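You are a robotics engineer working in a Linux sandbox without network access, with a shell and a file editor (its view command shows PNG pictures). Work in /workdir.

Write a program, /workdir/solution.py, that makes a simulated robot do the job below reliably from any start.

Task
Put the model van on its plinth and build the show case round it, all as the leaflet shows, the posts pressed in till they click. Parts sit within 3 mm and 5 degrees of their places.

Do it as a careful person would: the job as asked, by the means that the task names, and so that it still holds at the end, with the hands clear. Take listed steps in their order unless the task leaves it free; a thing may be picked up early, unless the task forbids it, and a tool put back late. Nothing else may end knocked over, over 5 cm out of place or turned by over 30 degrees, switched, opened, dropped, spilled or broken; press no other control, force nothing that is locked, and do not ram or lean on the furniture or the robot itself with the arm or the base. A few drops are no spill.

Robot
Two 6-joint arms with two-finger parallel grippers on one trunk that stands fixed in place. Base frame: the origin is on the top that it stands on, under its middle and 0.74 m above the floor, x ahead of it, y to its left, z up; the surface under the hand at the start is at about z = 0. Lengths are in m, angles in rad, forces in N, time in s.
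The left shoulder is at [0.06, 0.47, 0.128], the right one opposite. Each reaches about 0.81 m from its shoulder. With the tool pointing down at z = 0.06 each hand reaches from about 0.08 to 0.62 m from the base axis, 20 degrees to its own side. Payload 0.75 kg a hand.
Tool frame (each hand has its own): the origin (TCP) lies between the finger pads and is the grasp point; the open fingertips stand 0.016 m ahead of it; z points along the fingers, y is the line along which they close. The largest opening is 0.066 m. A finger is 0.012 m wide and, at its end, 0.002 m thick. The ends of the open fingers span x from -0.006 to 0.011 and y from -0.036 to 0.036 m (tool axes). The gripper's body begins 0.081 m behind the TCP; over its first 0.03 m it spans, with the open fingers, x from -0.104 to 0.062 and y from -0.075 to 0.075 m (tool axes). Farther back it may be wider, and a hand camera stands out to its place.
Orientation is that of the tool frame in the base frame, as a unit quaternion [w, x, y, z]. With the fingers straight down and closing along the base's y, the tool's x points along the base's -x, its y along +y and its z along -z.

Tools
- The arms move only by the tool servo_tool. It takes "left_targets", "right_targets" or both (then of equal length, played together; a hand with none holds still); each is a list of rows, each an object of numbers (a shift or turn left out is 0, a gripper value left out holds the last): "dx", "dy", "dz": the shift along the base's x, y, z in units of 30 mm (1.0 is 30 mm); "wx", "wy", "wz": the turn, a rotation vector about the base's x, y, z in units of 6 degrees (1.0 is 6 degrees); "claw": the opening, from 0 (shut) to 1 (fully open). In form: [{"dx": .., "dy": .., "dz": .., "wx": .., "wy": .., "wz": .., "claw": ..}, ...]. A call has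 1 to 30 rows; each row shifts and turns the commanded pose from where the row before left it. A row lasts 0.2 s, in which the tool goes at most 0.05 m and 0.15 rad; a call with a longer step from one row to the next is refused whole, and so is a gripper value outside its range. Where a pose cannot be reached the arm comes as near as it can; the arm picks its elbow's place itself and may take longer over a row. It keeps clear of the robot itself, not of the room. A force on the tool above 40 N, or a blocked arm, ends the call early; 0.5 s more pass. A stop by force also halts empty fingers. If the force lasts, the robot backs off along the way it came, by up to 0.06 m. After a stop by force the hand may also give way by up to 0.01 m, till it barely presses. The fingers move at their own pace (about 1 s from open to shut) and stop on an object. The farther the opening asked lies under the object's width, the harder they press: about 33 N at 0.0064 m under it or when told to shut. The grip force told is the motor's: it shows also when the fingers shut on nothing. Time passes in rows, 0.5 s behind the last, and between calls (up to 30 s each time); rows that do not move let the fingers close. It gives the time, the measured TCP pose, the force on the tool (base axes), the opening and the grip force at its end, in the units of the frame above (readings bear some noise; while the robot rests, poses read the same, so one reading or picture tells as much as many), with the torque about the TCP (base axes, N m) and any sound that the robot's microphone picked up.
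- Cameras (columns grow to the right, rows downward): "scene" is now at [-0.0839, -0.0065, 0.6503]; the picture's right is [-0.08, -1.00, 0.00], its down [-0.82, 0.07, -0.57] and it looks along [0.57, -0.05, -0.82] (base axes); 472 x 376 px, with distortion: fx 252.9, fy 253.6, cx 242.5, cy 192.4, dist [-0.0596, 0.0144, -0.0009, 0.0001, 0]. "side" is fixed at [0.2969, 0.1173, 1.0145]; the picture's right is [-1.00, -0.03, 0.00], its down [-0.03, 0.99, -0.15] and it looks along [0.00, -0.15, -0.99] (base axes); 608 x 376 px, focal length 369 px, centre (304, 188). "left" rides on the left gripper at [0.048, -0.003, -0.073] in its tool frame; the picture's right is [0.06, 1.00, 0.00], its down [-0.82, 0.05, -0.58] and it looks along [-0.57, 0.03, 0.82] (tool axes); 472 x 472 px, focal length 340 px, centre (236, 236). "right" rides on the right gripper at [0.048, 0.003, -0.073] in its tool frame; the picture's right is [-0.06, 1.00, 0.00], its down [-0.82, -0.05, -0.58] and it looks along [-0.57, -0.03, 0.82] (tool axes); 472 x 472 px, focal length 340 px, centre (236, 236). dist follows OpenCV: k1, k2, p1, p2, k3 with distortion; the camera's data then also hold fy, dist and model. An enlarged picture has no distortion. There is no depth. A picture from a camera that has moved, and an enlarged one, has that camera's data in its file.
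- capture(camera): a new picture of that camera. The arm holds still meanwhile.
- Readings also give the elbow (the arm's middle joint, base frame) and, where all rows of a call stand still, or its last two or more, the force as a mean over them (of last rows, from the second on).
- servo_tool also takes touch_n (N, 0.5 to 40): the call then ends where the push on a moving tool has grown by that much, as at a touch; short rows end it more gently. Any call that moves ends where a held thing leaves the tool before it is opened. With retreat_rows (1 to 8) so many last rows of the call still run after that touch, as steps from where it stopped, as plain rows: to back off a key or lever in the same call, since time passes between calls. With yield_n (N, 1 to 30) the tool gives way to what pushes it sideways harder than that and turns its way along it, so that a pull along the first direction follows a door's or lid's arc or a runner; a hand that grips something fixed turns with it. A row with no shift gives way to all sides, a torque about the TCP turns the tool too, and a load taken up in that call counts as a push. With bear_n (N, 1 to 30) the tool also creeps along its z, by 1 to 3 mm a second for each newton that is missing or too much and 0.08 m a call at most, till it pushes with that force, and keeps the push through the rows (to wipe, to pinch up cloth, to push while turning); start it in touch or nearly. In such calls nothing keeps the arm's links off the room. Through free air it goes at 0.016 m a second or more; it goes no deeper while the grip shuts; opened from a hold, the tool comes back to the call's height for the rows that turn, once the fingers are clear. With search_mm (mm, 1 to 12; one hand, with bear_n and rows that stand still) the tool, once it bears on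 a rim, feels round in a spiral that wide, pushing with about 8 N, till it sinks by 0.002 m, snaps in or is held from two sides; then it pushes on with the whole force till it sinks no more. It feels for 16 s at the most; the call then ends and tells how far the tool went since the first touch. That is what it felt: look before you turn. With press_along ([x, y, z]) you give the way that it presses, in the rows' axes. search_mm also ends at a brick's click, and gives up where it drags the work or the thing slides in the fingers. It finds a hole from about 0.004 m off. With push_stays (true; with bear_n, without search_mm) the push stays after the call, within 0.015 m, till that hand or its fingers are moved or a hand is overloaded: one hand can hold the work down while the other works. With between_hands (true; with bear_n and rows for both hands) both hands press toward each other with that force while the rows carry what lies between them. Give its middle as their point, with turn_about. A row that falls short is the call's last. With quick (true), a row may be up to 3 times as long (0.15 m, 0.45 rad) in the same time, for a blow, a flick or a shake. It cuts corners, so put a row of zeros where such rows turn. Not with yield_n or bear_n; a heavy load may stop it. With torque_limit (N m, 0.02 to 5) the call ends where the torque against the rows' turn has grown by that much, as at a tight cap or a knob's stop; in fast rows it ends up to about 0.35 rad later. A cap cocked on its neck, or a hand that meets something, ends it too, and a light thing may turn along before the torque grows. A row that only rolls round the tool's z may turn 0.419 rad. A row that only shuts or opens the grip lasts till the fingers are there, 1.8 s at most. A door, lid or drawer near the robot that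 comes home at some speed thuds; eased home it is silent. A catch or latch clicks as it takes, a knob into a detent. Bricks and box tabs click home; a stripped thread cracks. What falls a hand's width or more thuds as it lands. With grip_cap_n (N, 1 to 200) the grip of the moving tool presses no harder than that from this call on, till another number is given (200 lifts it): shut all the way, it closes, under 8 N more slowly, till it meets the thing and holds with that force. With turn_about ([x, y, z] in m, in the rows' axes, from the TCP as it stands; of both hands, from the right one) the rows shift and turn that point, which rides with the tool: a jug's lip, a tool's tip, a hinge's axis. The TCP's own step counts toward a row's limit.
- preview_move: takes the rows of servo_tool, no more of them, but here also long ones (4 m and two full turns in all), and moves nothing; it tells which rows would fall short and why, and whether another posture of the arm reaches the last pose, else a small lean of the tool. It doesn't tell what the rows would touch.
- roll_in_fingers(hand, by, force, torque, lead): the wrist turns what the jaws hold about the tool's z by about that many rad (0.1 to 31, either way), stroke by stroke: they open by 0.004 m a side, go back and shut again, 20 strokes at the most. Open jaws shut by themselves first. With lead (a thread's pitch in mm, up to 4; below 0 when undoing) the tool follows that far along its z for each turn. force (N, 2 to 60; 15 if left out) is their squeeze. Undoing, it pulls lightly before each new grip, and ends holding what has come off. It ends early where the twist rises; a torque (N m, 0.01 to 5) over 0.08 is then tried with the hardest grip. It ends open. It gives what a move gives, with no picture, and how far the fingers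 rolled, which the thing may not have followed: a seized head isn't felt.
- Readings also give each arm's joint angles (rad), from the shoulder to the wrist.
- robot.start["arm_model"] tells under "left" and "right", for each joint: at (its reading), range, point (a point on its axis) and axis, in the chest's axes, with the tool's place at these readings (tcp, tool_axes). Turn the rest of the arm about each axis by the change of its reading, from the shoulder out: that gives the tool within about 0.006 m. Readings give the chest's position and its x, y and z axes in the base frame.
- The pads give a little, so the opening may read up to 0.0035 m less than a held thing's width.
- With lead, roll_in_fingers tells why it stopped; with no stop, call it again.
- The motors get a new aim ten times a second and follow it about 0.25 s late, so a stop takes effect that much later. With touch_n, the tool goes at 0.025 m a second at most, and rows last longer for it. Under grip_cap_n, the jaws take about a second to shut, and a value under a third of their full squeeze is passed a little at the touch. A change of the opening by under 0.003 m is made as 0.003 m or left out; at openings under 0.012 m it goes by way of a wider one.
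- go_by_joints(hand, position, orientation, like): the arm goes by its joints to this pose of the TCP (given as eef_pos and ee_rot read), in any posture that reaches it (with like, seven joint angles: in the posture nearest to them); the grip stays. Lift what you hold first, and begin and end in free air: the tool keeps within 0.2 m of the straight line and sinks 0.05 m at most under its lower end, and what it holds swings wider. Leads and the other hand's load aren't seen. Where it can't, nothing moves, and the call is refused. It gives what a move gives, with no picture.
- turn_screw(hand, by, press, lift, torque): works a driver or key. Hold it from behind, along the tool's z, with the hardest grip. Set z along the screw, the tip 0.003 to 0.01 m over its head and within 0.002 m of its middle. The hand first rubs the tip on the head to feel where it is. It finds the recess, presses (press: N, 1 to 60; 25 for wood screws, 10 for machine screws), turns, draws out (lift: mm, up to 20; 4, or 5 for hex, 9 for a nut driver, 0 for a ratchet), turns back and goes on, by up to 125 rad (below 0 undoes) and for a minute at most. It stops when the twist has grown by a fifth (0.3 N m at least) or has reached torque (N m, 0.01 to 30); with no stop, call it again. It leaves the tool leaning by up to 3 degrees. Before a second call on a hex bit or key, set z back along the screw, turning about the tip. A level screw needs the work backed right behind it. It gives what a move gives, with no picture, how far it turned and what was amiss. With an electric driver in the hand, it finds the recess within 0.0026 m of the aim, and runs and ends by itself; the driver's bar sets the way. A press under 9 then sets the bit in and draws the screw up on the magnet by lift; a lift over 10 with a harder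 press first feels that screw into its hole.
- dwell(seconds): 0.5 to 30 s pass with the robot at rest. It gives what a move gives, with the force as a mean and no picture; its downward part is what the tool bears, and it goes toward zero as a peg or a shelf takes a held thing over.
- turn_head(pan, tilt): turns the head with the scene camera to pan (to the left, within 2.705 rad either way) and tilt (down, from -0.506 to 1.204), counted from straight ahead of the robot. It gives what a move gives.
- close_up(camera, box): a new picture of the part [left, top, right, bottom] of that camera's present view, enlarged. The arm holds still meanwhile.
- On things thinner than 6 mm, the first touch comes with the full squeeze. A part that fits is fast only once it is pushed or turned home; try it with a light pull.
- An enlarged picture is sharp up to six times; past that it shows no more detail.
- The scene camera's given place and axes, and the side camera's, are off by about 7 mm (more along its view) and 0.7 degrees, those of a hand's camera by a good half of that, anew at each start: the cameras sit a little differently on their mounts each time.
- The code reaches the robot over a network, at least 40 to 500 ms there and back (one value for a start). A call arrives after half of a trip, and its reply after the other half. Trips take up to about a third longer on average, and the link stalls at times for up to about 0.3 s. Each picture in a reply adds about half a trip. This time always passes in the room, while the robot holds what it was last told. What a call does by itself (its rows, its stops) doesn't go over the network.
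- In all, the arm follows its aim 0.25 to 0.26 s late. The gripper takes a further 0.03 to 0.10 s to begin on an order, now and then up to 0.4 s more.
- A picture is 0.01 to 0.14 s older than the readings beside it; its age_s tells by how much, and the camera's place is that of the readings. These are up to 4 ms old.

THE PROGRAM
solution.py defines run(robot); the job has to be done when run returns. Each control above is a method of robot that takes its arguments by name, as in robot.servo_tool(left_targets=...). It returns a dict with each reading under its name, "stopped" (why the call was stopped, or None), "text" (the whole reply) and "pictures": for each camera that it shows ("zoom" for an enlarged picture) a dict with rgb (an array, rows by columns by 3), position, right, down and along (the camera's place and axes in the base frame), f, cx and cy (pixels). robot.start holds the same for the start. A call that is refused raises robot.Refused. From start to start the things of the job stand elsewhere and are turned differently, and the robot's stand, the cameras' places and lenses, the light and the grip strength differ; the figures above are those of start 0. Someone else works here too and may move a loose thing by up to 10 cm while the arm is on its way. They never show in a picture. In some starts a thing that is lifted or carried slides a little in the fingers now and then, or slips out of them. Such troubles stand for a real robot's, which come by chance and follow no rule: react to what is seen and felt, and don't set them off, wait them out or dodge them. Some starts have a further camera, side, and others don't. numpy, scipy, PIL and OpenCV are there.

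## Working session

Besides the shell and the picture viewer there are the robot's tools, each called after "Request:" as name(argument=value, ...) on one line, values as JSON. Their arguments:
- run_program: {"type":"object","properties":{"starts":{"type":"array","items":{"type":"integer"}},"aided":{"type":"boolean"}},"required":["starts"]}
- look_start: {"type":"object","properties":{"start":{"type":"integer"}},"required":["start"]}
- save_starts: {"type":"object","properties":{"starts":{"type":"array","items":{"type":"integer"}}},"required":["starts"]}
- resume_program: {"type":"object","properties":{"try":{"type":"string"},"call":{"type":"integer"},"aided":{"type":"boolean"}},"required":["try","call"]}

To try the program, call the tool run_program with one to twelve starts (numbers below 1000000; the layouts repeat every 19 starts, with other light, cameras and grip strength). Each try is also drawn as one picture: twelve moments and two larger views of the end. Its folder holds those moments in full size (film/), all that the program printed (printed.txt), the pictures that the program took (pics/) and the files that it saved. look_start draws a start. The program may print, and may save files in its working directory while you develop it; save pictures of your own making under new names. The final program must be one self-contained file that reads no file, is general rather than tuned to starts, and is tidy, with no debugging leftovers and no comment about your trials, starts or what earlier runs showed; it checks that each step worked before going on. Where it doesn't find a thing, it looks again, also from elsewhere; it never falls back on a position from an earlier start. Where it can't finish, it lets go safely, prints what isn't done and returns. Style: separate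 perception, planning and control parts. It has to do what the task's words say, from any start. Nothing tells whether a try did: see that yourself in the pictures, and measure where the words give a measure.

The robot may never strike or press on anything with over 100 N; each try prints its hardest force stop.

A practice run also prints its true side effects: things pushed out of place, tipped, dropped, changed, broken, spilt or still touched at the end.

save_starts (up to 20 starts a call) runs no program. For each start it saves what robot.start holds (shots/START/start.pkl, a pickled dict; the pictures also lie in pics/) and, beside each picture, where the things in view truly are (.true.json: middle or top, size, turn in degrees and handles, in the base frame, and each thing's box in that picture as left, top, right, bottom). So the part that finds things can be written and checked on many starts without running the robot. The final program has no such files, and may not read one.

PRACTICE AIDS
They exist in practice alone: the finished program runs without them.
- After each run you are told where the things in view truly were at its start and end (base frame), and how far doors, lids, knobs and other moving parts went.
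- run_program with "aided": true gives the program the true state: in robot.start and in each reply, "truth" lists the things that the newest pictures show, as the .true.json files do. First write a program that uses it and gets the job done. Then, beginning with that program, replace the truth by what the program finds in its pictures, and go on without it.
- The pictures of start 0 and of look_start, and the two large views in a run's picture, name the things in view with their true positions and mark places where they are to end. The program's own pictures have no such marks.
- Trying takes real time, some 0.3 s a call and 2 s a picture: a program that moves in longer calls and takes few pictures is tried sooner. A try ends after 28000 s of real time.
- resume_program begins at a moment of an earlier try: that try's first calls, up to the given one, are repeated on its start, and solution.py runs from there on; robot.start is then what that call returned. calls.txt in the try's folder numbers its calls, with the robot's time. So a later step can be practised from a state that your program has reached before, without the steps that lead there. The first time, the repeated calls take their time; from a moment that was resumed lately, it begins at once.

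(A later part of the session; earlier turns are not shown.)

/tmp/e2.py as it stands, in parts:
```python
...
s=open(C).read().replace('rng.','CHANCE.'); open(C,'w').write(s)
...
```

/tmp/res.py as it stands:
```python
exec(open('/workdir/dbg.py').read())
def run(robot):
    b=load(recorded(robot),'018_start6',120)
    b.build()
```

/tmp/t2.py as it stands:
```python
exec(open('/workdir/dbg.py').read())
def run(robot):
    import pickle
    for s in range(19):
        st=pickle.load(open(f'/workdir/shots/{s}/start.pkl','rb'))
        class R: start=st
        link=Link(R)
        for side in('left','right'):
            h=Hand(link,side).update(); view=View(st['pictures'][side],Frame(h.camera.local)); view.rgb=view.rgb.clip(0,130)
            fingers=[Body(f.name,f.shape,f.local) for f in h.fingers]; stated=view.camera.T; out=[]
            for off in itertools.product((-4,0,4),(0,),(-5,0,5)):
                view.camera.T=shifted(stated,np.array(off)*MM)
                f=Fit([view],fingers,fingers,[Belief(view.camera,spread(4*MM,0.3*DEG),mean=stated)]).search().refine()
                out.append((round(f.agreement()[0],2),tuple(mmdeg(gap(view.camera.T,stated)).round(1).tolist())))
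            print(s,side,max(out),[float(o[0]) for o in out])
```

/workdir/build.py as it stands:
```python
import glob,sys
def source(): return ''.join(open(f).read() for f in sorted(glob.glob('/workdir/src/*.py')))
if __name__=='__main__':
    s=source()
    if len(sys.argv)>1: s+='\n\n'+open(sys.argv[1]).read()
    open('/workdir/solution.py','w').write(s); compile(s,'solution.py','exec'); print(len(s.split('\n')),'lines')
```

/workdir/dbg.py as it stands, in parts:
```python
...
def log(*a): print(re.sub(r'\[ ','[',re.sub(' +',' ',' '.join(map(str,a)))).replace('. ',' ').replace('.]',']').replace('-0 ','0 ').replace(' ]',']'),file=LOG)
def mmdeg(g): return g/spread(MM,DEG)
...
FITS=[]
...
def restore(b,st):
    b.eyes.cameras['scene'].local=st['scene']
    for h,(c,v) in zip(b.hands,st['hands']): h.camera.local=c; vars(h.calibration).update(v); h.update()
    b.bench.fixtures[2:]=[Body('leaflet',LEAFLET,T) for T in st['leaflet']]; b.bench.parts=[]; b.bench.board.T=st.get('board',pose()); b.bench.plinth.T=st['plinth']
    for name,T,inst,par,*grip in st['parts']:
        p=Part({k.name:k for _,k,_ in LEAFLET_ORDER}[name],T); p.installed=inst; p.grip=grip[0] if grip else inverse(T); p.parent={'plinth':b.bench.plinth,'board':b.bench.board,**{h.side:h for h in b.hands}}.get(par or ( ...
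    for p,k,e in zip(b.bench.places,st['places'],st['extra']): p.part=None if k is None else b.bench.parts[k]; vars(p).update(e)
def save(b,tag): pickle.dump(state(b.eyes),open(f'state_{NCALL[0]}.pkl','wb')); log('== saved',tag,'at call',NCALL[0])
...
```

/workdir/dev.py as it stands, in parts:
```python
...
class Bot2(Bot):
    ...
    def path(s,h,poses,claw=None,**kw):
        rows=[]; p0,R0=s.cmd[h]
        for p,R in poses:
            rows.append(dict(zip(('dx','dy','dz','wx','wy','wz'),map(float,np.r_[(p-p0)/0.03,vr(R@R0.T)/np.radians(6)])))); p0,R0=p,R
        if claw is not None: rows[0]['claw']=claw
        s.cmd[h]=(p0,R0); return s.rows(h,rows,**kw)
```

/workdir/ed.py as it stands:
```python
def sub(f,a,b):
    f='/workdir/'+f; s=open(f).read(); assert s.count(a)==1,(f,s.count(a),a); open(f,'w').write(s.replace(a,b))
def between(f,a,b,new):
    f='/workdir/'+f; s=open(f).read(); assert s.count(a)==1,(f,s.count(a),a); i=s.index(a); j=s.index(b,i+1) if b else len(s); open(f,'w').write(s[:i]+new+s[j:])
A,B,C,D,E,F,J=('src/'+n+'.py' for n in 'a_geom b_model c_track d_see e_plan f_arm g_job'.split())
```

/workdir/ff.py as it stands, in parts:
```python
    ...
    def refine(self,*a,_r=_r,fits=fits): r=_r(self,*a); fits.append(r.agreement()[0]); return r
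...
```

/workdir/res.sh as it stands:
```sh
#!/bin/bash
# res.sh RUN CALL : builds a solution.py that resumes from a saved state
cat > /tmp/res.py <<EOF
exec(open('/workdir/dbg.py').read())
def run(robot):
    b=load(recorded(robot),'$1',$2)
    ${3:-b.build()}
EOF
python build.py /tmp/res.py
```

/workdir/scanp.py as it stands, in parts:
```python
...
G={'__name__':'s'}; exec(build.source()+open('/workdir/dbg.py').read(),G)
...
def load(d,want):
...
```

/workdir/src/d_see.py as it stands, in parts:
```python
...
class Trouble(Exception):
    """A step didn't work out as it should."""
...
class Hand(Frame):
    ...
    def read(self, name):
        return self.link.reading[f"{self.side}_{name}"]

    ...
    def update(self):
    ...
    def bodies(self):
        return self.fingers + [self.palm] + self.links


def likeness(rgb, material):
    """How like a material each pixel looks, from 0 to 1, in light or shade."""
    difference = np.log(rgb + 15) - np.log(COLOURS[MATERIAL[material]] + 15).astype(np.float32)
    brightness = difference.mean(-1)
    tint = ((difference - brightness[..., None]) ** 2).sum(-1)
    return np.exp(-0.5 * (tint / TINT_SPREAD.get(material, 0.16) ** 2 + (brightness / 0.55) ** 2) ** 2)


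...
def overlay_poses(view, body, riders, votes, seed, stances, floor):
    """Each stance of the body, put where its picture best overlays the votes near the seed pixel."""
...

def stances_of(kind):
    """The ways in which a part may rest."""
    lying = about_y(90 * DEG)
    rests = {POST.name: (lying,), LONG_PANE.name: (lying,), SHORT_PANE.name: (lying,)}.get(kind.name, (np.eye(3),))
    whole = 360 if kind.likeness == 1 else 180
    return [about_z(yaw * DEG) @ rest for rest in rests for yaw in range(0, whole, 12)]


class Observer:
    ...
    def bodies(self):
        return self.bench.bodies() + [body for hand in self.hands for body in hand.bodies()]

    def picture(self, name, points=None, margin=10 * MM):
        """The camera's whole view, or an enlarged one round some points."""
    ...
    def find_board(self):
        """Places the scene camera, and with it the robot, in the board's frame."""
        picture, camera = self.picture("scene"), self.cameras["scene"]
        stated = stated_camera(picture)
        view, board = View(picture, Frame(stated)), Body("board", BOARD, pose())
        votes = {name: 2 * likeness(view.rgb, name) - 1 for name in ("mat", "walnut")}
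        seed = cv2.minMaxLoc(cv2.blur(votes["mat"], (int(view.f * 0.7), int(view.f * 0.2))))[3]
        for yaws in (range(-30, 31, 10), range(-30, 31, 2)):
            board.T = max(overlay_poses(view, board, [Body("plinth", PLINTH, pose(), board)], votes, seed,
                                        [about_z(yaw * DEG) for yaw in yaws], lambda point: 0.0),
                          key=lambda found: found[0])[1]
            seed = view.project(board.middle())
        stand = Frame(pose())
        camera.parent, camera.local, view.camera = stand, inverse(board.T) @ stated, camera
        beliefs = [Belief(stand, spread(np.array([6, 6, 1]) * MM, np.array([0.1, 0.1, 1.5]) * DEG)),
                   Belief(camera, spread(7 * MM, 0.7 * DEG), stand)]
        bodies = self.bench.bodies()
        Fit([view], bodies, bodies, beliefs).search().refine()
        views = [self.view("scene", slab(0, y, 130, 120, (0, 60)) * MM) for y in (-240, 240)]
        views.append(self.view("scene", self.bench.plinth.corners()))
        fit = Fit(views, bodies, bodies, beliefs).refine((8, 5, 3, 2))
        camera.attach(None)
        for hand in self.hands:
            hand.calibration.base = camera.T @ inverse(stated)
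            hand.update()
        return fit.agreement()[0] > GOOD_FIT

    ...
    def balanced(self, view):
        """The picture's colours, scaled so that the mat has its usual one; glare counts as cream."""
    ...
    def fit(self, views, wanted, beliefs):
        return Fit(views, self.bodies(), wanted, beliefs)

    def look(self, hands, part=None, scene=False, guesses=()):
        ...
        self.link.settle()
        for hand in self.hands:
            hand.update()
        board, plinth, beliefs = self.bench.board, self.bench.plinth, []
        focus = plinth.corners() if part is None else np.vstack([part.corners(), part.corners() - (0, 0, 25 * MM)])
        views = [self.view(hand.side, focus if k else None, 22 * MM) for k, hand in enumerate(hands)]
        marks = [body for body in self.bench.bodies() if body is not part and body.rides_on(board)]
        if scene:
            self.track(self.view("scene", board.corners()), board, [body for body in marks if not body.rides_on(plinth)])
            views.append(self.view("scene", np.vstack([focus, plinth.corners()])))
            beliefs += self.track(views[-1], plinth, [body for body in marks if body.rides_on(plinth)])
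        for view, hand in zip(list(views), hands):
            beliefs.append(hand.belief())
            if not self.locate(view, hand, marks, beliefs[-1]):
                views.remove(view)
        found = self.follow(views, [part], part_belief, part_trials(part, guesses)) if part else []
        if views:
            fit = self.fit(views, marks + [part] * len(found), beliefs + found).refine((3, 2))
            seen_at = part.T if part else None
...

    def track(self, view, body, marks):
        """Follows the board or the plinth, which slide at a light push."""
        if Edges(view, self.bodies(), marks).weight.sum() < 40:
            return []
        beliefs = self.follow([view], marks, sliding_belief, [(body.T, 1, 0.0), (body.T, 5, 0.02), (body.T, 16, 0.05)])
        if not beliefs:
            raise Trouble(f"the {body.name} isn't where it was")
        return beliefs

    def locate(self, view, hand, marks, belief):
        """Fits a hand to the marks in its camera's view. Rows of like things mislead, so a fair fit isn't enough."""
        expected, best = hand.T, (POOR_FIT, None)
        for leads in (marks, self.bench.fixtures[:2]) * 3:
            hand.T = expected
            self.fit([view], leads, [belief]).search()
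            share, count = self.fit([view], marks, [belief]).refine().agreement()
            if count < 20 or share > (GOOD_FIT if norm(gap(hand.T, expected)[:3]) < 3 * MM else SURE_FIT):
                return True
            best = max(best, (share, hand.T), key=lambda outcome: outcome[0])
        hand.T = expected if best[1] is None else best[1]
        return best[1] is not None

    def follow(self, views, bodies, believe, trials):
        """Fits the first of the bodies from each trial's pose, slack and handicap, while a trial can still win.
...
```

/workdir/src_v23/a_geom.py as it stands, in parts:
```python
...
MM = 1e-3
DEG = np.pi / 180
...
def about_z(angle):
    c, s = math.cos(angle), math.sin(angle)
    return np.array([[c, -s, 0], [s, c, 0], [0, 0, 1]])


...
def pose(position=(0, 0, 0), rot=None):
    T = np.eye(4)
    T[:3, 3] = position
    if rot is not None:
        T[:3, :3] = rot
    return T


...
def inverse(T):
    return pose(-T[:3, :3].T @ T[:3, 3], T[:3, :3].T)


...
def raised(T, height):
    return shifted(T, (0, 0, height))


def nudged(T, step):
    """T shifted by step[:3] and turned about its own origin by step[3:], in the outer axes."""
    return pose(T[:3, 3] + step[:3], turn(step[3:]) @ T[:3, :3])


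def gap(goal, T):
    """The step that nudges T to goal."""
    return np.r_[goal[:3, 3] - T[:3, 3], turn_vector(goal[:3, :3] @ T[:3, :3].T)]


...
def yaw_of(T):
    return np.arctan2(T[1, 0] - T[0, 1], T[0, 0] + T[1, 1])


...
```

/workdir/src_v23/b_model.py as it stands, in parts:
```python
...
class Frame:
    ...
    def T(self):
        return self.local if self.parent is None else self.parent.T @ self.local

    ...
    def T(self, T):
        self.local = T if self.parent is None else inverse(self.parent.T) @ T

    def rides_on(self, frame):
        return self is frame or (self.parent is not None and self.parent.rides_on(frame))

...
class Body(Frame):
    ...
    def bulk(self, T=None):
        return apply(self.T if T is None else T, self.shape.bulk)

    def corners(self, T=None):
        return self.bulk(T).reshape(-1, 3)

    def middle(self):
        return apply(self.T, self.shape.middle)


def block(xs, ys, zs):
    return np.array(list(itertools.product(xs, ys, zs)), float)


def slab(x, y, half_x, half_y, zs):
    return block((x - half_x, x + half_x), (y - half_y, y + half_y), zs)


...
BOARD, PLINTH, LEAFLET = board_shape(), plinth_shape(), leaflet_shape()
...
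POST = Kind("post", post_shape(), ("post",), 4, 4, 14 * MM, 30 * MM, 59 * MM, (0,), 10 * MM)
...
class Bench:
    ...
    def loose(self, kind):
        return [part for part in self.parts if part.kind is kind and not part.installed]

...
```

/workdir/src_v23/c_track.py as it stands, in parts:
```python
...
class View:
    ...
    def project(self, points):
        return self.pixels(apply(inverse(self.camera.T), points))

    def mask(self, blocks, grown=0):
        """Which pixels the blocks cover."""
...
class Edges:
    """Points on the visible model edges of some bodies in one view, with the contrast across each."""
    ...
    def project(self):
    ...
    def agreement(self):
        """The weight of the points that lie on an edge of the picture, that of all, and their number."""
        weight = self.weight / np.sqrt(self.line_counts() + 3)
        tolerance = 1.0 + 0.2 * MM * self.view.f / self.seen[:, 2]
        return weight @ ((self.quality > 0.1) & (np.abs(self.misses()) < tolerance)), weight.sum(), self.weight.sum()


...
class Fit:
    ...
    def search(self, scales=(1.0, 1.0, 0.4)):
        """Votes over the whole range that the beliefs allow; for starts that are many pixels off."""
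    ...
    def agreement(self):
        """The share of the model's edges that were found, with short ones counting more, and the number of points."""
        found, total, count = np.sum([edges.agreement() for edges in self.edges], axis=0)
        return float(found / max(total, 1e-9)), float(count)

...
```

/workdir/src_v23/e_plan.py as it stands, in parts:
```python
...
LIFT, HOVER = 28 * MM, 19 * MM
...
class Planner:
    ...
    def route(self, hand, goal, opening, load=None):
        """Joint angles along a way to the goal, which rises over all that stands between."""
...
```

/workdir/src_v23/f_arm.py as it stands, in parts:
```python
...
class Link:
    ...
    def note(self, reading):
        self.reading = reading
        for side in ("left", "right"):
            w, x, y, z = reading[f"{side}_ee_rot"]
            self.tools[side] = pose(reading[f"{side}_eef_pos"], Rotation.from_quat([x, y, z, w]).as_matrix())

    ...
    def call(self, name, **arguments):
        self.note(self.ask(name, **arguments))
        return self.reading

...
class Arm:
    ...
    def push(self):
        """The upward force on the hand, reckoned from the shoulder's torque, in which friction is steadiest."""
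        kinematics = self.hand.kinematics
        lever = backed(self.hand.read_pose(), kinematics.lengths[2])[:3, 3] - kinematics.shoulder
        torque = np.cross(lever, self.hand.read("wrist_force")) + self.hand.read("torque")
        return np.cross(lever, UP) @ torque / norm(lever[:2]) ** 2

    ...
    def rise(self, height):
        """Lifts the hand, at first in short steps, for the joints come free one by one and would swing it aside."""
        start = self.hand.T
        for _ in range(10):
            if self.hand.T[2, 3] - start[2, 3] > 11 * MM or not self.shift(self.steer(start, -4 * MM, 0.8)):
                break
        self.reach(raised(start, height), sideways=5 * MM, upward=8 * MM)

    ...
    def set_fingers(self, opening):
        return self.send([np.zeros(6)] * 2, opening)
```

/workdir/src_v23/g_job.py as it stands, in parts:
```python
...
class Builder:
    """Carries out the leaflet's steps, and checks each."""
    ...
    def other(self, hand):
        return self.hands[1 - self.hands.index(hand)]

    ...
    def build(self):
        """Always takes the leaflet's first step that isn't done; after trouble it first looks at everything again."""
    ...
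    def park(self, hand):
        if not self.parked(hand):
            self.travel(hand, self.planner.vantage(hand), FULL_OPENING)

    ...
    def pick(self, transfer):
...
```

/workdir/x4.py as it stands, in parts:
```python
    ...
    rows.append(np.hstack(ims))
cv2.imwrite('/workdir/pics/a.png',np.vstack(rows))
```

```bash
cd /workdir && cat > slips.py <<'EOF'
import re,sys,glob,numpy as np
for d in sys.argv[1:]:
    tag='';n=0;out=[]
    for l in open(f'/workdir/runs/{d}/o.txt'):
        if l.startswith('PICK'): tag=' '.join(l.split()[1:3]); n=0
        if l.startswith('PRESS'): tag=None
        if 'left the tool' in l: out.append(f'OUT {tag}')
        m=re.search(r'^(#\d+).* part\[([^\]]*)\] off',l)
        if m and tag:
            n+=1; p=np.array(m.group(2).split(),float)
            if (np.abs(p[:3]).max()>3 or np.abs(p[3:]).max()>3.5): out.append(f'{m.group(1)}.{n} {tag} {p.round(0).astype(int).tolist()}'.replace(', ',' '))
    if out: print(d,*out,sep=' | ')
EOF
python slips.py $(ls runs | grep -E '^02[0-5]')
```

```text
020_start1 | #26.1 post left [-4 -1 2 1 -4 0] | #55.3 long pane [-13 1 -5 0 -18 -1] | #62.1 long pane [-2 0 12 0 -7 0] | #68.7 long pane [2 0 -6 -1 -21 -2]
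020_start3 | #53.1 long pane [0 0 4 0 0 0] | #62.4 short pane [0 3 0 3 0 0]
020_start4 | #19.3 post left [-3 0 0 0 -1 -1]
021_start0 | #67.1 short pane [-2 -1 -3 0 -5 0] | #71.5 short pane [0 0 0 4 0 0]
021_start1 | #66.4 long pane [2 -1 6 1 0 0] | #77.1 short pane [-2 0 8 0 -7 0] | #84.1 long pane [0 0 3 0 0 0]
021_start5 | #71.2 short pane [5 -1 -3 1 0 1] | #72.3 short pane [-4 2 2 -2 -1 -2]
021_start8 | #17.1 post left [-1 1 2 0 -7 1] | #21.5 post left [-2 -1 -6 1 3 -1] | #22.6 post left [3 0 -2 0 4 -1] | #25.9 post left [5 0 -2 0 7 0] | #27.11 post left [8 1 7 0 0 1]
022_start10 | #25.9 post left [-8 0 10 0 0 0]
022_start11 | #11.1 van right [0 0 6 0 -5 0] | #29.4 post left [0 0 -4 -1 -1 0] | #54.1 long pane [1 0 4 0 0 0]
022_start13 | #26.1 post left [-4 1 2 -1 -6 0]
022_start15 | #45.2 post left [3 0 1 0 0 1]
022_start18 | #77.3 long pane [-6 0 0 0 -8 0]
022_start2 | #67.1 short pane [-6 0 13 0 1 -1]
022_start7 | #26.1 post left [-2 1 -2 -1 -4 -1] | #87.1 lid left [7 -1 -6 0 18 -3]
023_start100 | #90.1 lid left [1 0 6 1 0 3]
023_start101 | #17.1 post right [-5 0 4 0 -5 -1] | #58.2 long pane [0 0 4 0 0 0] | #90.1 lid left [2 0 4 1 0 3]
023_start102 | #64.1 short pane [-1 0 4 0 1 0] | #71.1 short pane [1 0 13 0 0 0]
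023_start103 | #17.1 post left [0 1 4 -1 3 0] | #28.3 post left [4 0 -2 0 4 0] | #57.1 long pane [0 0 4 0 -1 -1] | #71.1 short pane [0 0 7 0 -1 0]
023_start104 | #47.1 post left [-3 0 0 0 -3 0] | #80.1 short pane [0 0 5 0 0 0]
023_start105 | #17.1 post left [-14 1 0 0 -3 0] | #19.3 post left [-4 -1 -7 0 -3 1] | #21.5 post left [-4 0 -2 0 -4 0]
023_start106 | #38.1 post left [-3 1 2 -1 -2 -1]
023_start108 | #26.1 post left [-3 1 0 -1 -4 0] | #35.1 post left [-3 0 0 0 -4 0] | #44.1 post left [-4 1 -1 -1 -4 0] | #61.1 short pane [1 0 5 0 5 0] | #68.1 short pane [0 0 5 0 0 0]
025_start111 | #76.3 short pane [-6 0 -1 1 -10 0]
025_start113 | #68.1 short pane [1 0 3 0 3 0]
025_start116 | #26.1 post left [1 1 4 -1 2 0] | #64.1 short pane [1 0 2 0 4 0] | #78.1 long pane [1 0 5 0 0 0]
025_start117 | #26.1 post left [0 0 4 0 -3 0] | #61.1 short pane [1 0 4 0 4 0]
025_start120 | OUT van right | #72.1 short pane [1 0 7 0 1 0]
```

```bash
cd /workdir && cat scanp.py && cat > trk.py <<'EOF'
"""share of the plinth in the scene view, with different marks"""
from scanp import *
import glob
for run in sorted(glob.glob('/workdir/runs/025_*')):
    out=[]
    for L,b,p,views in load(run,lambda L,st:L['a'][:1]==(True,)):
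        pl=b.bench.plinth; marks=[x for x in b.bench.bodies() if x is not p and x.rides_on(pl)]; v=views[-1]; T=pl.T; r=[]
        for m in (marks,[x for x in marks if x.name in('plinth','post')],[pl]):
            pl.T=T; r.append(b.eyes.fit([v],m,[G['sliding_belief'](pl,1)]).refine((4,3,2)).agreement())
        out.append(np.ravel(r))
    o=np.array(out); print(run[-12:],len(o),[ '%.2f/%d'%tuple(o[o[:,k].argmin(),k:k+2]) for k in(0,2,4)],o[:,1::2].min(0).round())
EOF
```

```text
import sys,os,pickle,build,itertools
os.makedirs('/workdir/lk',exist_ok=True); os.chdir('/workdir/lk')
G={'__name__':'s'}; exec(build.source()+open('/workdir/dbg.py').read(),G)
import numpy as np,cv2
def load(d,want):
    start=pickle.load(open(d+'/rec.pkl','rb'))
    class R:
        Refused=Exception
        def dwell(s,seconds): return b.link.reading
        def close_up(s,camera,box): return {'pictures':{'zoom':s.pics[0] if len(s.pics)==1 else s.pics.pop(0)},'text':''}
    R.start=start; f=open(d+'/looks.pkl','rb')
    while True:
        try: L=pickle.load(f)
        except EOFError: return
        st=pickle.loads(L['state'])
        if L['part'] is None or not want(L,st): continue
        r=R(); b=G['Builder'](r)
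        b.link.reading=st['reading']; b.link.tools=st['tools']; G['restore'](b,st); r.pics=list(L['pics'])
        H={h.side:h for h in b.hands}; p=b.bench.parts[L['part']]
        b.eyes.look([H[s] for s in L['hands']],p,*L['a'],**L['k'])
        yield L,b,p,G['FITS'][-1].views
def shape(half,h,w,t,H=60.4):
    bars=(((-half,half),(0,h)),((-half,half),(H-h,H)),((-half,w-half),(0,H)),((half-w,half),(0,H)))
    return G['Shape']([G['Solid'](G['block']((-t,t),ys,zs),'frame','frame side') for ys,zs in bars],[G['slab'](0,0,1.5,half,(0,H))])
if __name__=='__main__':
  for run in ('021_start5','021_start0'):
    for L,b,p,views in load('/workdir/runs/'+run,lambda L,st:'pane' in st['parts'][L['part']][0] and st['parts'][L['part']][3] in('left','right') and L['id']<90):
        half=75.4 if 'long' in p.name else 40.4; T=p.T; out=[]
        for h in (2.4,2.8,3.2,3.6,4.2):
            p.shape=shape(half,h,h,1.47); p.T=T
            fit=b.eyes.fit(views,[p],[G['part_belief'](p,1)]).refine((4,3,2)); out.append('%.2f/%d'%fit.agreement())
        print(run,L['id'],p.name,*out)
```

```bash
cd /workdir && rm trk.py && cat > e5.py <<'EOF'
from ed import *
sub(D,'''            self.track(self.view("scene", board.corners()), board, [body for body in marks if not body.rides_on(plinth)])
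''','''            self.track(self.view("scene", board.corners()), board)
''')
sub(D,'''self.track(views[-1], plinth, [body for body in marks if body.rides_on(plinth)])''','''self.track(views[-1], plinth)''')
between(D,'    def track(self','    def locate(self','''    def track(self, view, body):
        """Follows the board or the plinth, which slide at a light push."""
        marks = [body] + [part for part in self.bench.parts if part.parent is body and part.kind is POST]
        if Edges(view, self.bodies(), marks).weight.sum() < 40:
            return []
        trials = [(body.T, 1, -0.1), (body.T, 5, -0.08), (body.T, 16, 0.0)]
        beliefs = self.follow([view], marks, sliding_belief, trials)
        if not beliefs:
            self.relocate(body)
            raise Trouble(f"the {body.name} isn't where it was")
        return beliefs

    def relocate(self, body):
        """Searches for the board or the plinth after it was moved far."""
        view, before, level = self.view("scene"), body.T, body.corners()[:, 2].min()
        riders = [other for other in self.bench.bodies() if other is not body and other.rides_on(body)]
        votes = {name: 2 * likeness(self.balanced(view), name) - 1 for name in ("mat", "walnut")}
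        stances = [about_z(yaw_of(before) + yaw * DEG) for yaw in range(-30, 31, 5)]
        seeds = view.project(body.middle() + block((-70, 0, 70), (-70, 0, 70), (0,)) * MM)
        found = [each for seed in seeds
                 for each in overlay_poses(view, body, riders, votes, seed, stances, lambda point: level)]
        body.T = max(found, key=lambda guess: guess[0])[1]
        if not self.follow([self.view("scene", body.corners(), 30 * MM)], [body], sliding_belief, [(body.T, 40, 0.2)]):
            body.T = before

''')
EOF
python e5.py && cat > rl.py <<'EOF'
"""relocate, with the belief put wrong"""
import sys,pickle,build,numpy as np,cv2,time
G={'__name__':'s'}; exec(build.source()+open('/workdir/dbg.py').read(),G); globals().update({k:v for k,v in G.items() if k[0]!='_'})
rng=np.random.default_rng(0)
for run in sys.argv[1:]:
    start=pickle.load(open(f'runs/{run}/rec.pkl','rb')); f=open(f'runs/{run}/looks.pkl','rb')
    while True:
        try: L=pickle.load(f)
        except EOFError: break
        if L['id'] not in(11,26,54,68,88) or L['a'][:1]!=(True,): continue
        pic=L['pics'][-2]
        class R:
            Refused=KeyError
            def close_up(s,camera,box): return {'pictures':{'zoom':pic},'text':''}
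        R.start=start; b=Builder(R()); st=pickle.loads(L['state']); b.link.reading=st['reading']; b.link.tools=st['tools']; out=[]
        for name in('plinth','plinth','board'):
            restore(b,st); body=getattr(b.bench,name); T=body.T; a=rng.uniform(0,6.3)
            body.T=nudged(T,np.r_[np.array([np.cos(a),np.sin(a)])*rng.uniform(.03,.1),0,0,0,rng.uniform(-.4,.4)]); t=time.time()
            b.eyes.relocate(body); out.append(f"{name} {mmdeg(gap(body.T,T))[[0,1,5]].round(1)} {FITS[-1].agreement()[0]:.2f} {time.time()-t:.0f}s")
        print(run,L['id'],*out)
EOF
python rl.py 025_start109 025_start115
```

```text
025_start109 11 plinth [-0.2 -0.1  0. ] 0.98 1s plinth [-0.2 -0.1  0. ] 0.98 1s board [-63. -51.   2.] 0.00 2s
025_start109 26 plinth [-0.1 -0.2  0.1] 0.97 2s plinth [-0.  -0.2  0.2] 0.98 2s board [-0.2  0.1  0. ] 1.00 2s
025_start109 54 plinth [ 0.2 -0.1  0.1] 1.00 3s plinth [ 0.4 -0.1  0.1] 1.00 2s board [-42.2 -38.1  22.8] 0.06 2s
025_start109 68 plinth [ 0.6 -0.1  0. ] 1.00 3s plinth [ 0.6 -0.1  0. ] 1.00 3s board [ 0.2 -0.1  0. ] 1.00 2s
025_start109 88 plinth [-92.    7.4  19.9] 0.50 4s plinth [-44.2  54.3  -8.2] 0.41 4s board [ 0.1  0.  -0. ] 1.00 2s
025_start115 11 plinth [-0.2 -0.1  0.1] 0.98 1s plinth [76.2 44.6 13.2] 0.48 1s board [  5.7  91.2 -20.2] 0.18 2s
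025_start115 26 plinth [-0.3 -0.   0. ] 0.99 2s plinth [-0.2 -0.   0. ] 0.99 2s board [-36.4  24.5 -18.8] 0.29 2s
025_start115 54 plinth [-0.  -0.   0.2] 1.00 3s plinth [ 0.  -0.   0.2] 1.00 3s board [-0.2  0.  -0. ] 1.00 2s
025_start115 68 plinth [-0.2  0.   0.1] 0.99 3s plinth [-0.2  0.   0. ] 0.99 3s board [ 0.  0. -0.] 1.00 2s
025_start115 88 plinth [-67.    0.5  13.1] 0.92 4s plinth [-70.3  41.1   9.7] 0.97 4s board [-0.   0.2 -0. ] 1.00 2s
```

```bash
cd /workdir && cat t2.py | head -40; cat > e6.py <<'EOF'
from ed import *
between(D,'    def relocate(self','    def locate(self','''    def relocate(self, body):
        """Searches for the board or the plinth after it was moved far."""
        view, before = self.view("scene"), body.T
        riders = [other for other in self.bench.bodies() if other is not body and other.rides_on(body)]
        slide_over(view, body, riders, view.project(body.middle() + block((-70, 0, 70), (-70, 0, 70), (0,)) * MM))
        if not self.follow([self.view("scene", body.corners(), 30 * MM)], [body], sliding_belief, [(body.T, 30, 0.2)]):
            body.T = before

''')
between(D,'        votes = {name: 2 * likeness(view.rgb, name) - 1 for name in ("mat", "walnut")}\n        seed = cv2','        stand = Frame','''        seed = cv2.minMaxLoc(cv2.blur(likeness(view.rgb, "mat"), (int(view.f * 0.7), int(view.f * 0.2))))[3]
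        slide_over(view, board, [Body("plinth", PLINTH, pose(), board)], [seed])
''')
sub(D,'''def stances_of(kind):''','''def slide_over(view, body, riders, seeds):
    """Slides and turns the board or the plinth to where its colours match the view."""
    votes = {name: 2 * likeness(view.rgb, name) - 1 for name in ("mat", "walnut")}
    level = body.corners()[:, 2].min()
    for step in (10, 5, 1.5):
        stances = [about_z(yaw_of(body.T) + k * step * DEG) for k in range(-3, 4)]
        found = [each for seed in seeds
                 for each in overlay_poses(view, body, riders, votes, seed, stances, lambda point: level)]
        body.T = max(found, key=lambda guess: guess[0])[1]
        seeds = [view.project(body.middle())]


def stances_of(kind):''')
EOF
python e6.py; python rl.py 025_start109 025_start115
```

```text
"""recovery of synthetic slides in the fingers"""
from scanp import *
import time,collections
rng=np.random.default_rng(1); res=collections.defaultdict(list); t=0
for run in sys.argv[1:]:
  for L,b,p,views in load('/workdir/runs/'+run,lambda L,st:st['parts'][L['part']][3] in('left','right') and L['id']%2==0):
    T=p.T; fit=b.eyes.fit(views,[p],[G['part_belief'](p,4)]).refine((3,2)); s0=fit.agreement()[0]; T=p.T
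    for k in range(2):
        local=G['inverse'](p.parent.T)@T
        up=p.parent.T[2,:3].copy(); up[1]=0
        d=up*rng.uniform(4,12)*1e-3+rng.normal(size=3)*(1e-3,0,1e-3)
        p.local=G['pose'](d,G['about_y'](rng.uniform(-8,8)*np.pi/180))@local
        t0=time.process_time(); ok=b.eyes.follow(views,[p],lambda slack:G['part_belief'](p,slack)); t+=time.process_time()-t0
        e=np.abs(p.corners()-p.corners(T)).max()*1e3; res[p.name].append(e)
        if e>2: print(run,L['id'],p.name,bool(ok),'%.2f'%s0,'%.2f'%G['FITS'][-1].agreement()[0],G['mmdeg'](G['gap'](p.T,T)).round(1))
for n,v in res.items(): print(n,len(v),'bad',int(np.sum(np.array(v)>2)),'median %.2f'%np.median(v))
print('time',t/sum(map(len,res.values())))
025_start109 11 plinth [-31.5 -37.4 -21. ] 0.32 1s plinth [-0.2 -0.1  0. ] 0.97 0s board [-0.1 -0.2  0. ] 1.00 1s
025_start109 26 plinth [-0.1 -0.2  0.2] 0.97 1s plinth [ 20.6 -25.   10.5] 0.28 1s board [-0.2  0.1  0. ] 1.00 1s
025_start109 54 plinth [ 0.6 -0.1  0.2] 1.00 2s plinth [ 0.6 -0.1  0.2] 1.00 2s board [ 0.1 -0.   0. ] 1.00 2s
025_start109 68 plinth [ 0.6 -0.1  0. ] 1.00 2s plinth [ 0.6 -0.1  0. ] 1.00 2s board [ 0.2 -0.   0. ] 1.00 1s
025_start109 88 plinth [-92.    7.4  19.9] 0.28 3s plinth [-44.2  54.3  -8.2] 0.28 3s board [ 0.1  0.  -0. ] 1.00 1s
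025_start115 11 plinth [-0.3 -0.1  0.1] 0.97 1s plinth [-0.3 -0.1  0.1] 0.98 1s board [ 0.  -0.2 -0. ] 1.00 1s
025_start115 26 plinth [-0.3 -0.   0. ] 0.98 1s plinth [-0.2 -0.   0.1] 0.99 1s board [-0.   0.1 -0. ] 1.00 1s
025_start115 54 plinth [ 0.  -0.   0.2] 1.00 2s plinth [-0.  -0.   0.2] 1.00 2s board [-0.2  0.  -0. ] 1.00 1s
025_start115 68 plinth [-0.2  0.   0.1] 0.99 3s plinth [-0.2  0.   0. ] 0.99 2s board [ 0.  0. -0.] 1.00 1s
025_start115 88 plinth [-67.    0.5  13.1] 0.98 3s plinth [-70.3  41.1   9.7] 0.88 3s board [ 0.   0.2 -0. ] 1.00 1s
```

```bash
cd /workdir && cat > e7.py <<'EOF'
from ed import *
sub(D,'''        slide_over(view, body, riders, view.project(body.middle() + block((-70, 0, 70), (-70, 0, 70), (0,)) * MM))
''','''        others = [block for other in self.bodies() if not other.rides_on(self.bench.board) for block in other.bulk()]
        seeds = view.project(body.middle() + block((-70, 0, 70), (-70, 0, 70), (0,)) * MM)
        slide_over(view, body, riders, seeds, others)
''')
sub(D,'''def slide_over(view, body, riders, seeds):''','''def slide_over(view, body, riders, seeds, screens=()):''')
sub(D,'''    votes = {name: 2 * likeness(view.rgb, name) - 1 for name in ("mat", "walnut")}
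''','''    votes = {name: (2 * likeness(view.rgb, name) - 1) * ~view.mask(screens) for name in ("mat", "walnut")}
''')
EOF
python e7.py; python rl.py 025_start109 025_start115 025_start117;  cat > fb.py <<'EOF'
"""the survey's scene part on recorded runs, against what was found then"""
import sys,pickle,build,numpy as np,cv2,time,glob,os
G={'__name__':'s'}; exec(build.source()+open('/workdir/dbg.py').read(),G); globals().update({k:v for k,v in G.items() if k[0]!='_'})
for run in sorted(glob.glob('runs/02[2-9]_*')):
    f=open(run+'/rec.pkl','rb'); start=pickle.load(f); pics=[]
    while len(pics)<4:
        n,a,r=pickle.load(f)
        if n=='close_up': pics.append(r)
        else: last=r
    class R:
        Refused=KeyError
        def close_up(s,camera,box): return pics.pop(0)
    R.start=start; b=Builder(R()); b.link.note(last); G['snap']=lambda t:0; G['log']=lambda *a:0
    ok=b.eyes.find_board(); st=pickle.load(open(sorted(glob.glob(run+'/state_*.pkl'),key=lambda s:int(s.split('_')[-1][:-4]))[0],'rb'))
    e=np.abs(mmdeg(gap(st['scene'],b.eyes.cameras['scene'].T))).max()
    print(run[5:] if e>0.3 or not ok else '.',*(['%.1f'%e,ok] if e>0.3 else []),end=' ')
EOF
python fb.py
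```

```text
025_start109 11 plinth [-31.5 -37.4 -21. ] 0.32 1s plinth [-0.2 -0.1  0. ] 0.97 1s board [-0.1 -0.2  0. ] 1.00 1s
025_start109 26 plinth [ 80.5 -33.3 -22.8] 0.23 1s plinth [ 20.6 -25.   10.5] 0.28 1s board [-0.2  0.1  0. ] 1.00 1s
025_start109 54 plinth [ 0.5 -0.1  0.1] 1.00 2s plinth [ 0.6 -0.1  0.2] 1.00 2s board [ 0.1 -0.   0. ] 1.00 2s
025_start109 68 plinth [ 0.6 -0.1  0. ] 1.00 2s plinth [ 0.6 -0.1  0. ] 1.00 2s board [ 0.2 -0.   0. ] 1.00 1s
025_start109 88 plinth [-92.    7.4  19.9] 0.28 3s plinth [-44.2  54.3  -8.2] 0.28 3s board [ 0.1  0.1 -0. ] 1.00 1s
025_start115 11 plinth [-0.3 -0.1  0.1] 0.98 1s plinth [-0.3 -0.1  0.1] 0.98 1s board [ 0.  -0.2 -0. ] 1.00 1s
025_start115 26 plinth [-0.3 -0.   0. ] 0.99 1s plinth [-0.2 -0.   0.1] 0.99 1s board [-0.   0.1 -0. ] 1.00 1s
025_start115 54 plinth [ 0.  -0.   0.2] 1.00 2s plinth [-0.  -0.   0.2] 1.00 2s board [-0.2  0.  -0. ] 1.00 1s
025_start115 68 plinth [-0.2  0.   0.1] 0.99 3s plinth [-0.2  0.   0. ] 0.99 3s board [ 0.  0. -0.] 1.00 1s
025_start115 88 plinth [-67.    0.5  13.1] 0.60 3s plinth [-70.3  41.1   9.7] 0.75 3s board [-0.   0.2 -0. ] 1.00 1s
025_start117 11 plinth [-0.3 -0.2  0. ] 1.00 1s plinth [-0.3 -0.2  0.1] 1.00 1s board [ 0.1 -0.2 -0. ] 1.00 1s
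025_start117 26 plinth [ 28.7 -56.7 -12.3] 0.14 1s plinth [ 31.5 -89.2 -10.7] 0.14 1s board [ 0.3  0.  -0. ] 1.00 1s
025_start117 54 plinth [78.6 20.5  5.2] 0.20 2s plinth [-0.4 -0.3 -0.1] 1.00 2s board [-0.2 -0.1 -0.1] 1.00 1s
025_start117 68 plinth [ 81.3  35.9 -19.9] 0.23 2s plinth [-33.9  49.7  21.4] 0.18 2s board [0.2 0.1 0. ] 1.00 1s
025_start117 88 plinth [ 35.4 -29.1 -17.2] 0.19 2s plinth [-17.3  68.9   2.5] 0.06 2s board [ 0.2  0.  -0. ] 1.00 1s
. . . . . . . . . . . . . . . . . . . . . . . . . . . . . . . . . . . . . . 
```

```bash
cd /workdir && cat > /tmp/v.py <<'EOF'
import sys,pickle,numpy as np,cv2
sys.path.insert(0,'/workdir'); import build
G={'__name__':'s'}; exec(build.source(),G); globals().update({k:v for k,v in G.items() if k[0]!='_'})
rows=[]
for run,i in(('025_start117',26),('025_start109',26),('025_start117',68)):
    f=open(f'/workdir/runs/{run}/looks.pkl','rb')
    while (L:=pickle.load(f))['id']!=i: pass
    rgb=L['pics'][-2]['rgb'].astype(np.float32)[60:320]
    rows.append(np.hstack([rgb[:,:,::-1]]+[np.repeat(255*likeness(rgb,m)[...,None],3,2) for m in('walnut','mat')]))
cv2.imwrite('/workdir/pics/a.png',np.vstack(rows))
EOF
python /tmp/v.py
```

```text
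[ WARN:0@0.314] global loadsave.cpp:1063 imwrite_ Unsupported depth image for selected encoder is fallbacked to CV_8U.
```

View /workdir/pics/a.png

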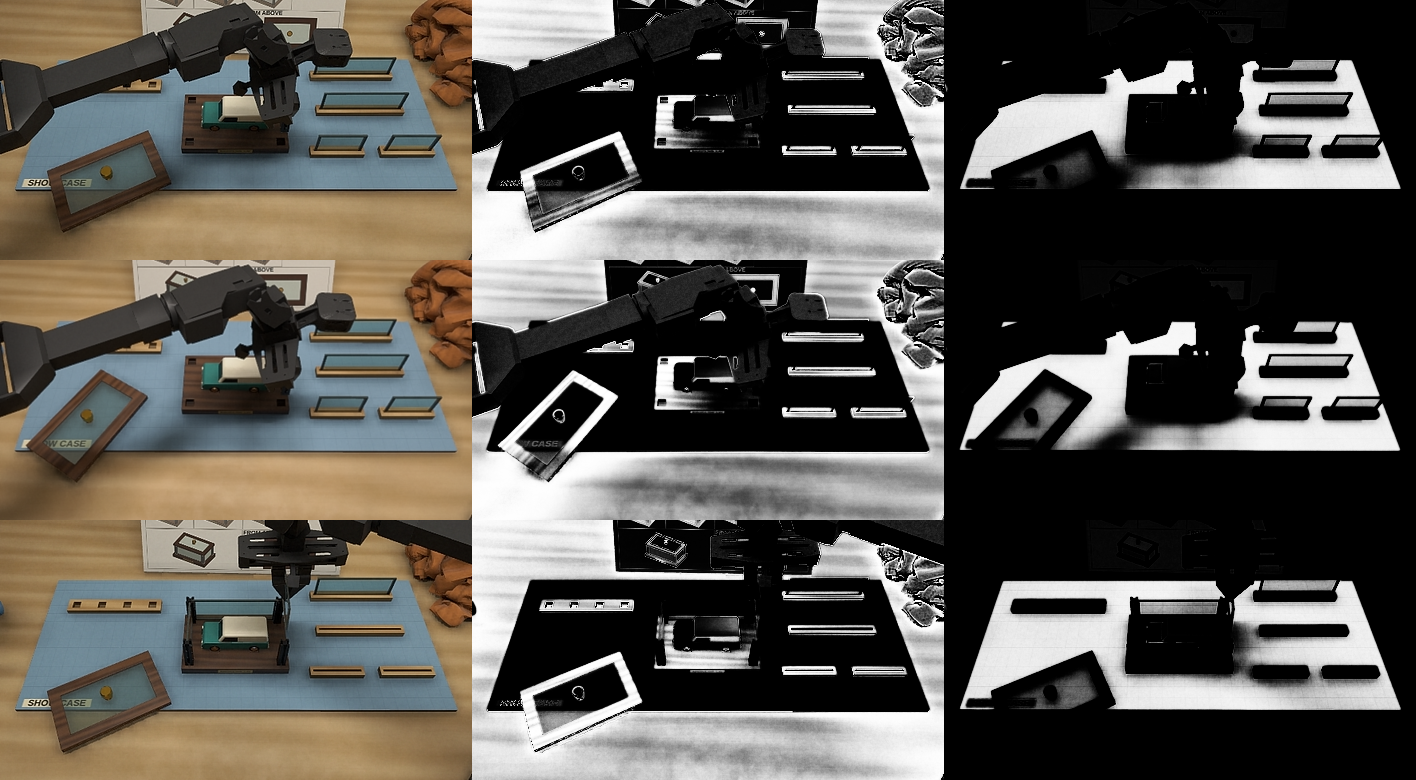

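```bash
cd /workdir && cat > e8.py <<'EOF'
from ed import *
between(D,'    def relocate(self','    def locate(self','''    def relocate(self, body):
        """Searches for the board or the plinth after it was moved far."""
        view, before, board = self.view("scene"), body.T, self.bench.board
        riders = [other for other in self.bench.bodies() if other is not body and other.rides_on(body)]
        telling = ~view.mask([block for other in self.bodies() if not other.rides_on(board) for block in other.bulk()])
        if body is not board:
            telling &= view.mask(board.bulk())
        seeds = view.project(body.middle() + block((-70, 0, 70), (-70, 0, 70), (0,)) * MM)
        slide_over(view, body, riders, seeds, telling)
        if not self.follow([self.view("scene", body.corners(), 30 * MM)], [body], sliding_belief, [(body.T, 30, 0.2)]):
            body.T = before

''')
between(D,'def slide_over','    for step in (10','''def slide_over(view, body, riders, seeds, telling=True):
    """Slides and turns the board or the plinth to where the mat's colour in the view speaks for it."""
    mat, level = (2 * likeness(view.rgb, "mat") - 1) * telling, body.corners()[:, 2].min()
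    votes = {"mat": mat, "walnut": -mat}
''')
EOF
python e8.py; python rl.py 025_start109 025_start115 025_start117; python fb.py
```

```text
025_start109 11 plinth [-0.4 -0.1 -0.1] 0.96 1s plinth [-0.4 -0.1 -0.1] 0.96 1s board [-0.1 -0.2  0. ] 1.00 1s
025_start109 26 plinth [ 80.5 -33.3 -22.8] 0.55 1s plinth [ 20.6 -25.   10.5] 0.49 1s board [-0.1  0.1  0. ] 1.00 1s
025_start109 54 plinth [ 0.7 -0.1  0.2] 1.00 2s plinth [ 0.6 -0.1  0.2] 1.00 2s board [ 0.1 -0.   0. ] 1.00 2s
025_start109 68 plinth [ 0.6 -0.1  0.1] 1.00 2s plinth [ 0.5 -0.1  0.2] 1.00 2s board [ 0.2 -0.1  0. ] 1.00 1s
025_start109 88 plinth [-92.    7.4  19.9] 0.58 3s plinth [-44.2  54.3  -8.2] 0.64 3s board [ 0.1  0.1 -0. ] 1.00 2s
025_start115 11 plinth [-0.3 -0.1  0.1] 0.97 1s plinth [-0.4 -0.1  0. ] 0.97 1s board [ 0.  -0.2 -0. ] 1.00 1s
025_start115 26 plinth [-0.4 -0.  -0. ] 0.97 1s plinth [-0.4 -0.1 -0. ] 0.97 1s board [-0.   0.1 -0. ] 1.00 1s
025_start115 54 plinth [-0.  -0.   0.3] 1.00 2s plinth [-0.  -0.   0.2] 1.00 2s board [-0.2  0.  -0. ] 1.00 1s
025_start115 68 plinth [-0.2  0.   0.1] 0.99 3s plinth [-0.2  0.   0.1] 0.99 3s board [ 0.  0. -0.] 1.00 1s
025_start115 88 plinth [-67.    0.5  13.1] 1.00 3s plinth [-70.3  41.1   9.7] 0.97 3s board [-0.   0.2 -0. ] 1.00 2s
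025_start117 11 plinth [ 88.4 -41.7 -22.2] 0.67 1s plinth [ 65.7 -73.6  21. ] 0.70 1s board [ 0.1 -0.2 -0. ] 1.00 1s
025_start117 26 plinth [ 28.7 -56.7 -12.3] 0.53 1s plinth [ 31.5 -89.2 -10.7] 0.53 1s board [ 0.3  0.  -0. ] 1.00 2s
025_start117 54 plinth [-0.4 -0.3 -0. ] 1.00 2s plinth [-0.4 -0.3 -0. ] 1.00 2s board [-0.2 -0.1 -0.1] 1.00 2s
025_start117 68 plinth [ 0.1 -0.2  0.1] 1.00 2s plinth [ 0.1 -0.2  0.2] 1.00 2s board [0.2 0.1 0. ] 1.00 1s
025_start117 88 plinth [ 35.4 -29.1 -17.2] 0.59 2s plinth [-17.3  68.9   2.5] 0.51 2s board [ 0.2  0.  -0. ] 1.00 1s
. . . . . . . . . . . . . . . . . . . . . . . . . . . . . . . . . . . . . . 
```

```bash
cd /workdir && cat > drop.py <<'EOF'
# dev: lets parts fall on their way, to see how they come to lie
def drop(b,part,place,share):
    tr=b.planner.step([part],place); b.pick(tr); h=tr.hand; arm=b.arms[h]
    path=b.planner.route(h.update(),raised(tr.goal.T@inverse(part.local),part.kind.depth+HOVER),h.read('opening'),part)
    n=int(share*(len(path)-1))
    if n>1: arm.follow(path[:n+1])
    log('DROP',part.name,share,(part.T[:3,3]*1e3).round())
    arm.set_fingers(part.kind.width+10*MM); arm.set_fingers(part.kind.width+10*MM); b.bench.parts.remove(part); arm.rise(30*MM); b.park(h)
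def drops(b,shares):
    TRACE[0]=False
    for place,s in zip(b.bench.places[1:9],shares):
        if s is None: continue
        ps=b.bench.loose(place.kind); drop(b,b.planner.step(ps,place).part,place,s)
    save(b,'dropped'); b.link.call('dwell',seconds=1)
    for k,y in enumerate((240,0,-240)): cv2.imwrite(f'tile{k}.png',b.eyes.picture('scene',slab(10,y,190,150,(0,))*MM)['rgb'][:,:,::-1])
EOF
grep saved runs/025_start117/o.txt | head -3; ./res.sh 025_start117 $(grep saved runs/025_start117/o.txt | sed -n 2p | awk '{print $NF}') "exec(open('/workdir/drop.py').read(),globals()); drops(b,[0,0.3,0.6,0.15,0,0.25,0.1,0.5])"
```

```text
== saved survey at call 19
== saved done at call 88
== saved done at call 165
1819 lines
```

Request:
resume_program(try="025_start117", call=88)

```text
start 117: the program ran to its end; ended at 395 s after 263 calls; force stops 0; side effects: none; picture: runs/026_start117/film.png
truly, at the start (base frame, m): model van middle [0.464, -0.083, 0.032], turned -92.0 degrees; long pane middle [0.368, -0.256, 0.04], turned -90.0 degrees; short pane middle [0.28, -0.198, 0.04], turned -90.0 degrees; long pane middle [0.453, -0.256, 0.04], turned -90.0 degrees; short pane middle [0.28, -0.32, 0.04], turned -90.0 degrees; case lid middle [0.232, 0.194, 0.023], turned -64.0 degrees; corner post middle [0.428, 0.291, 0.045], turned -90.0 degrees; corner post middle [0.428, 0.241, 0.045], turned -90.0 degrees; corner post middle [0.428, 0.191, 0.045], turned -90.0 degrees; corner post middle [0.428, 0.141, 0.045], turned -90.0 degrees; model plinth middle [0.338, -0.02, 0.018], turned -90.0 degrees; case board middle [0.358, -0.02, 0.011], turned -90.0 degrees; case leaflet middle [0.62, -0.04, 0.133], turned -91.0 degrees; polishing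 cloth middle [0.315, 0.507, 0.019], its own corners [[0.46, 0.467, 0.001], [0.338, 0.456, 0.001], [0.221, 0.608, 0.018], [0.314, 0.469, 0.042]], 23% lying open; orange t-shirt middle [0.531, -0.502, 0.044], its own corners (two of the hem, then the upper outer ends) [[0.523, -0.408, 0.003], [0.549, -0.512, 0.002], [0.402, -0.421, 0.012], [0.59, -0.433, 0.001]], the middle of its top edge [0.499, -0.612, 0.005], 12% lying open
truly, at the end (base frame, m): model van middle [0.338, -0.02, 0.049], turned -90.0 degrees; long pane middle [0.369, -0.256, 0.04], turned -90.0 degrees; short pane middle [0.245, -0.171, 0.016], turned -90.0 degrees; long pane middle [0.41, -0.147, 0.039], turned -90.0 degrees; short pane middle [0.355, -0.301, 0.036], turned -90.0 degrees; case lid middle [0.231, 0.194, 0.023], turned -64.0 degrees; corner post middle [0.429, 0.329, 0.021], turned 90.0 degrees; corner post middle [0.491, 0.283, 0.015], turned -121.0 degrees; corner post middle [0.456, 0.084, 0.015], turned -132.0 degrees; corner post middle [0.422, 0.037, 0.015], turned 83.0 degrees; polishing cloth middle [0.315, 0.507, 0.019], its own corners [[0.46, 0.467, 0.001], [0.338, 0.456, 0.001], [0.221, 0.608, 0.018], [0.314, 0.469, 0.042]], 23% lying open; orange t-shirt middle [0.531, -0.502, 0.044], its own corners (two of the hem, then the upper outer ends) [[0.523, -0.408, 0.003], [0.549, -0.512, 0.002], [0.402, -0.421, 0.012], [0.59, -0.433, 0.001]], the middle of its top edge [0.499, -0.612, 0.005], 12% lying open; model plinth middle [0.337, -0.02, 0.018], turned -90.0 degrees
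```

```bash
cd /workdir && grep DROP runs/026_start117/o.txt; python -c "
import cv2,numpy as np
cv2.imwrite('pics/a.png',np.hstack([cv2.imread(f'runs/026_start117/tile{k}.png') for k in range(3)]))"
```

```text
DROP post 0 [90 311 38]
DROP post 0.3 [84 119 114]
DROP post 0.6 [75 133 88]
DROP post 0.15 [92 260 71]
DROP long pane 0 [31 -235 37]
DROP short pane 0.25 [-9 -276 120]
DROP short pane 0.1 [-53 -170 50]
DROP long pane 0.5 [73 -125 105]
```

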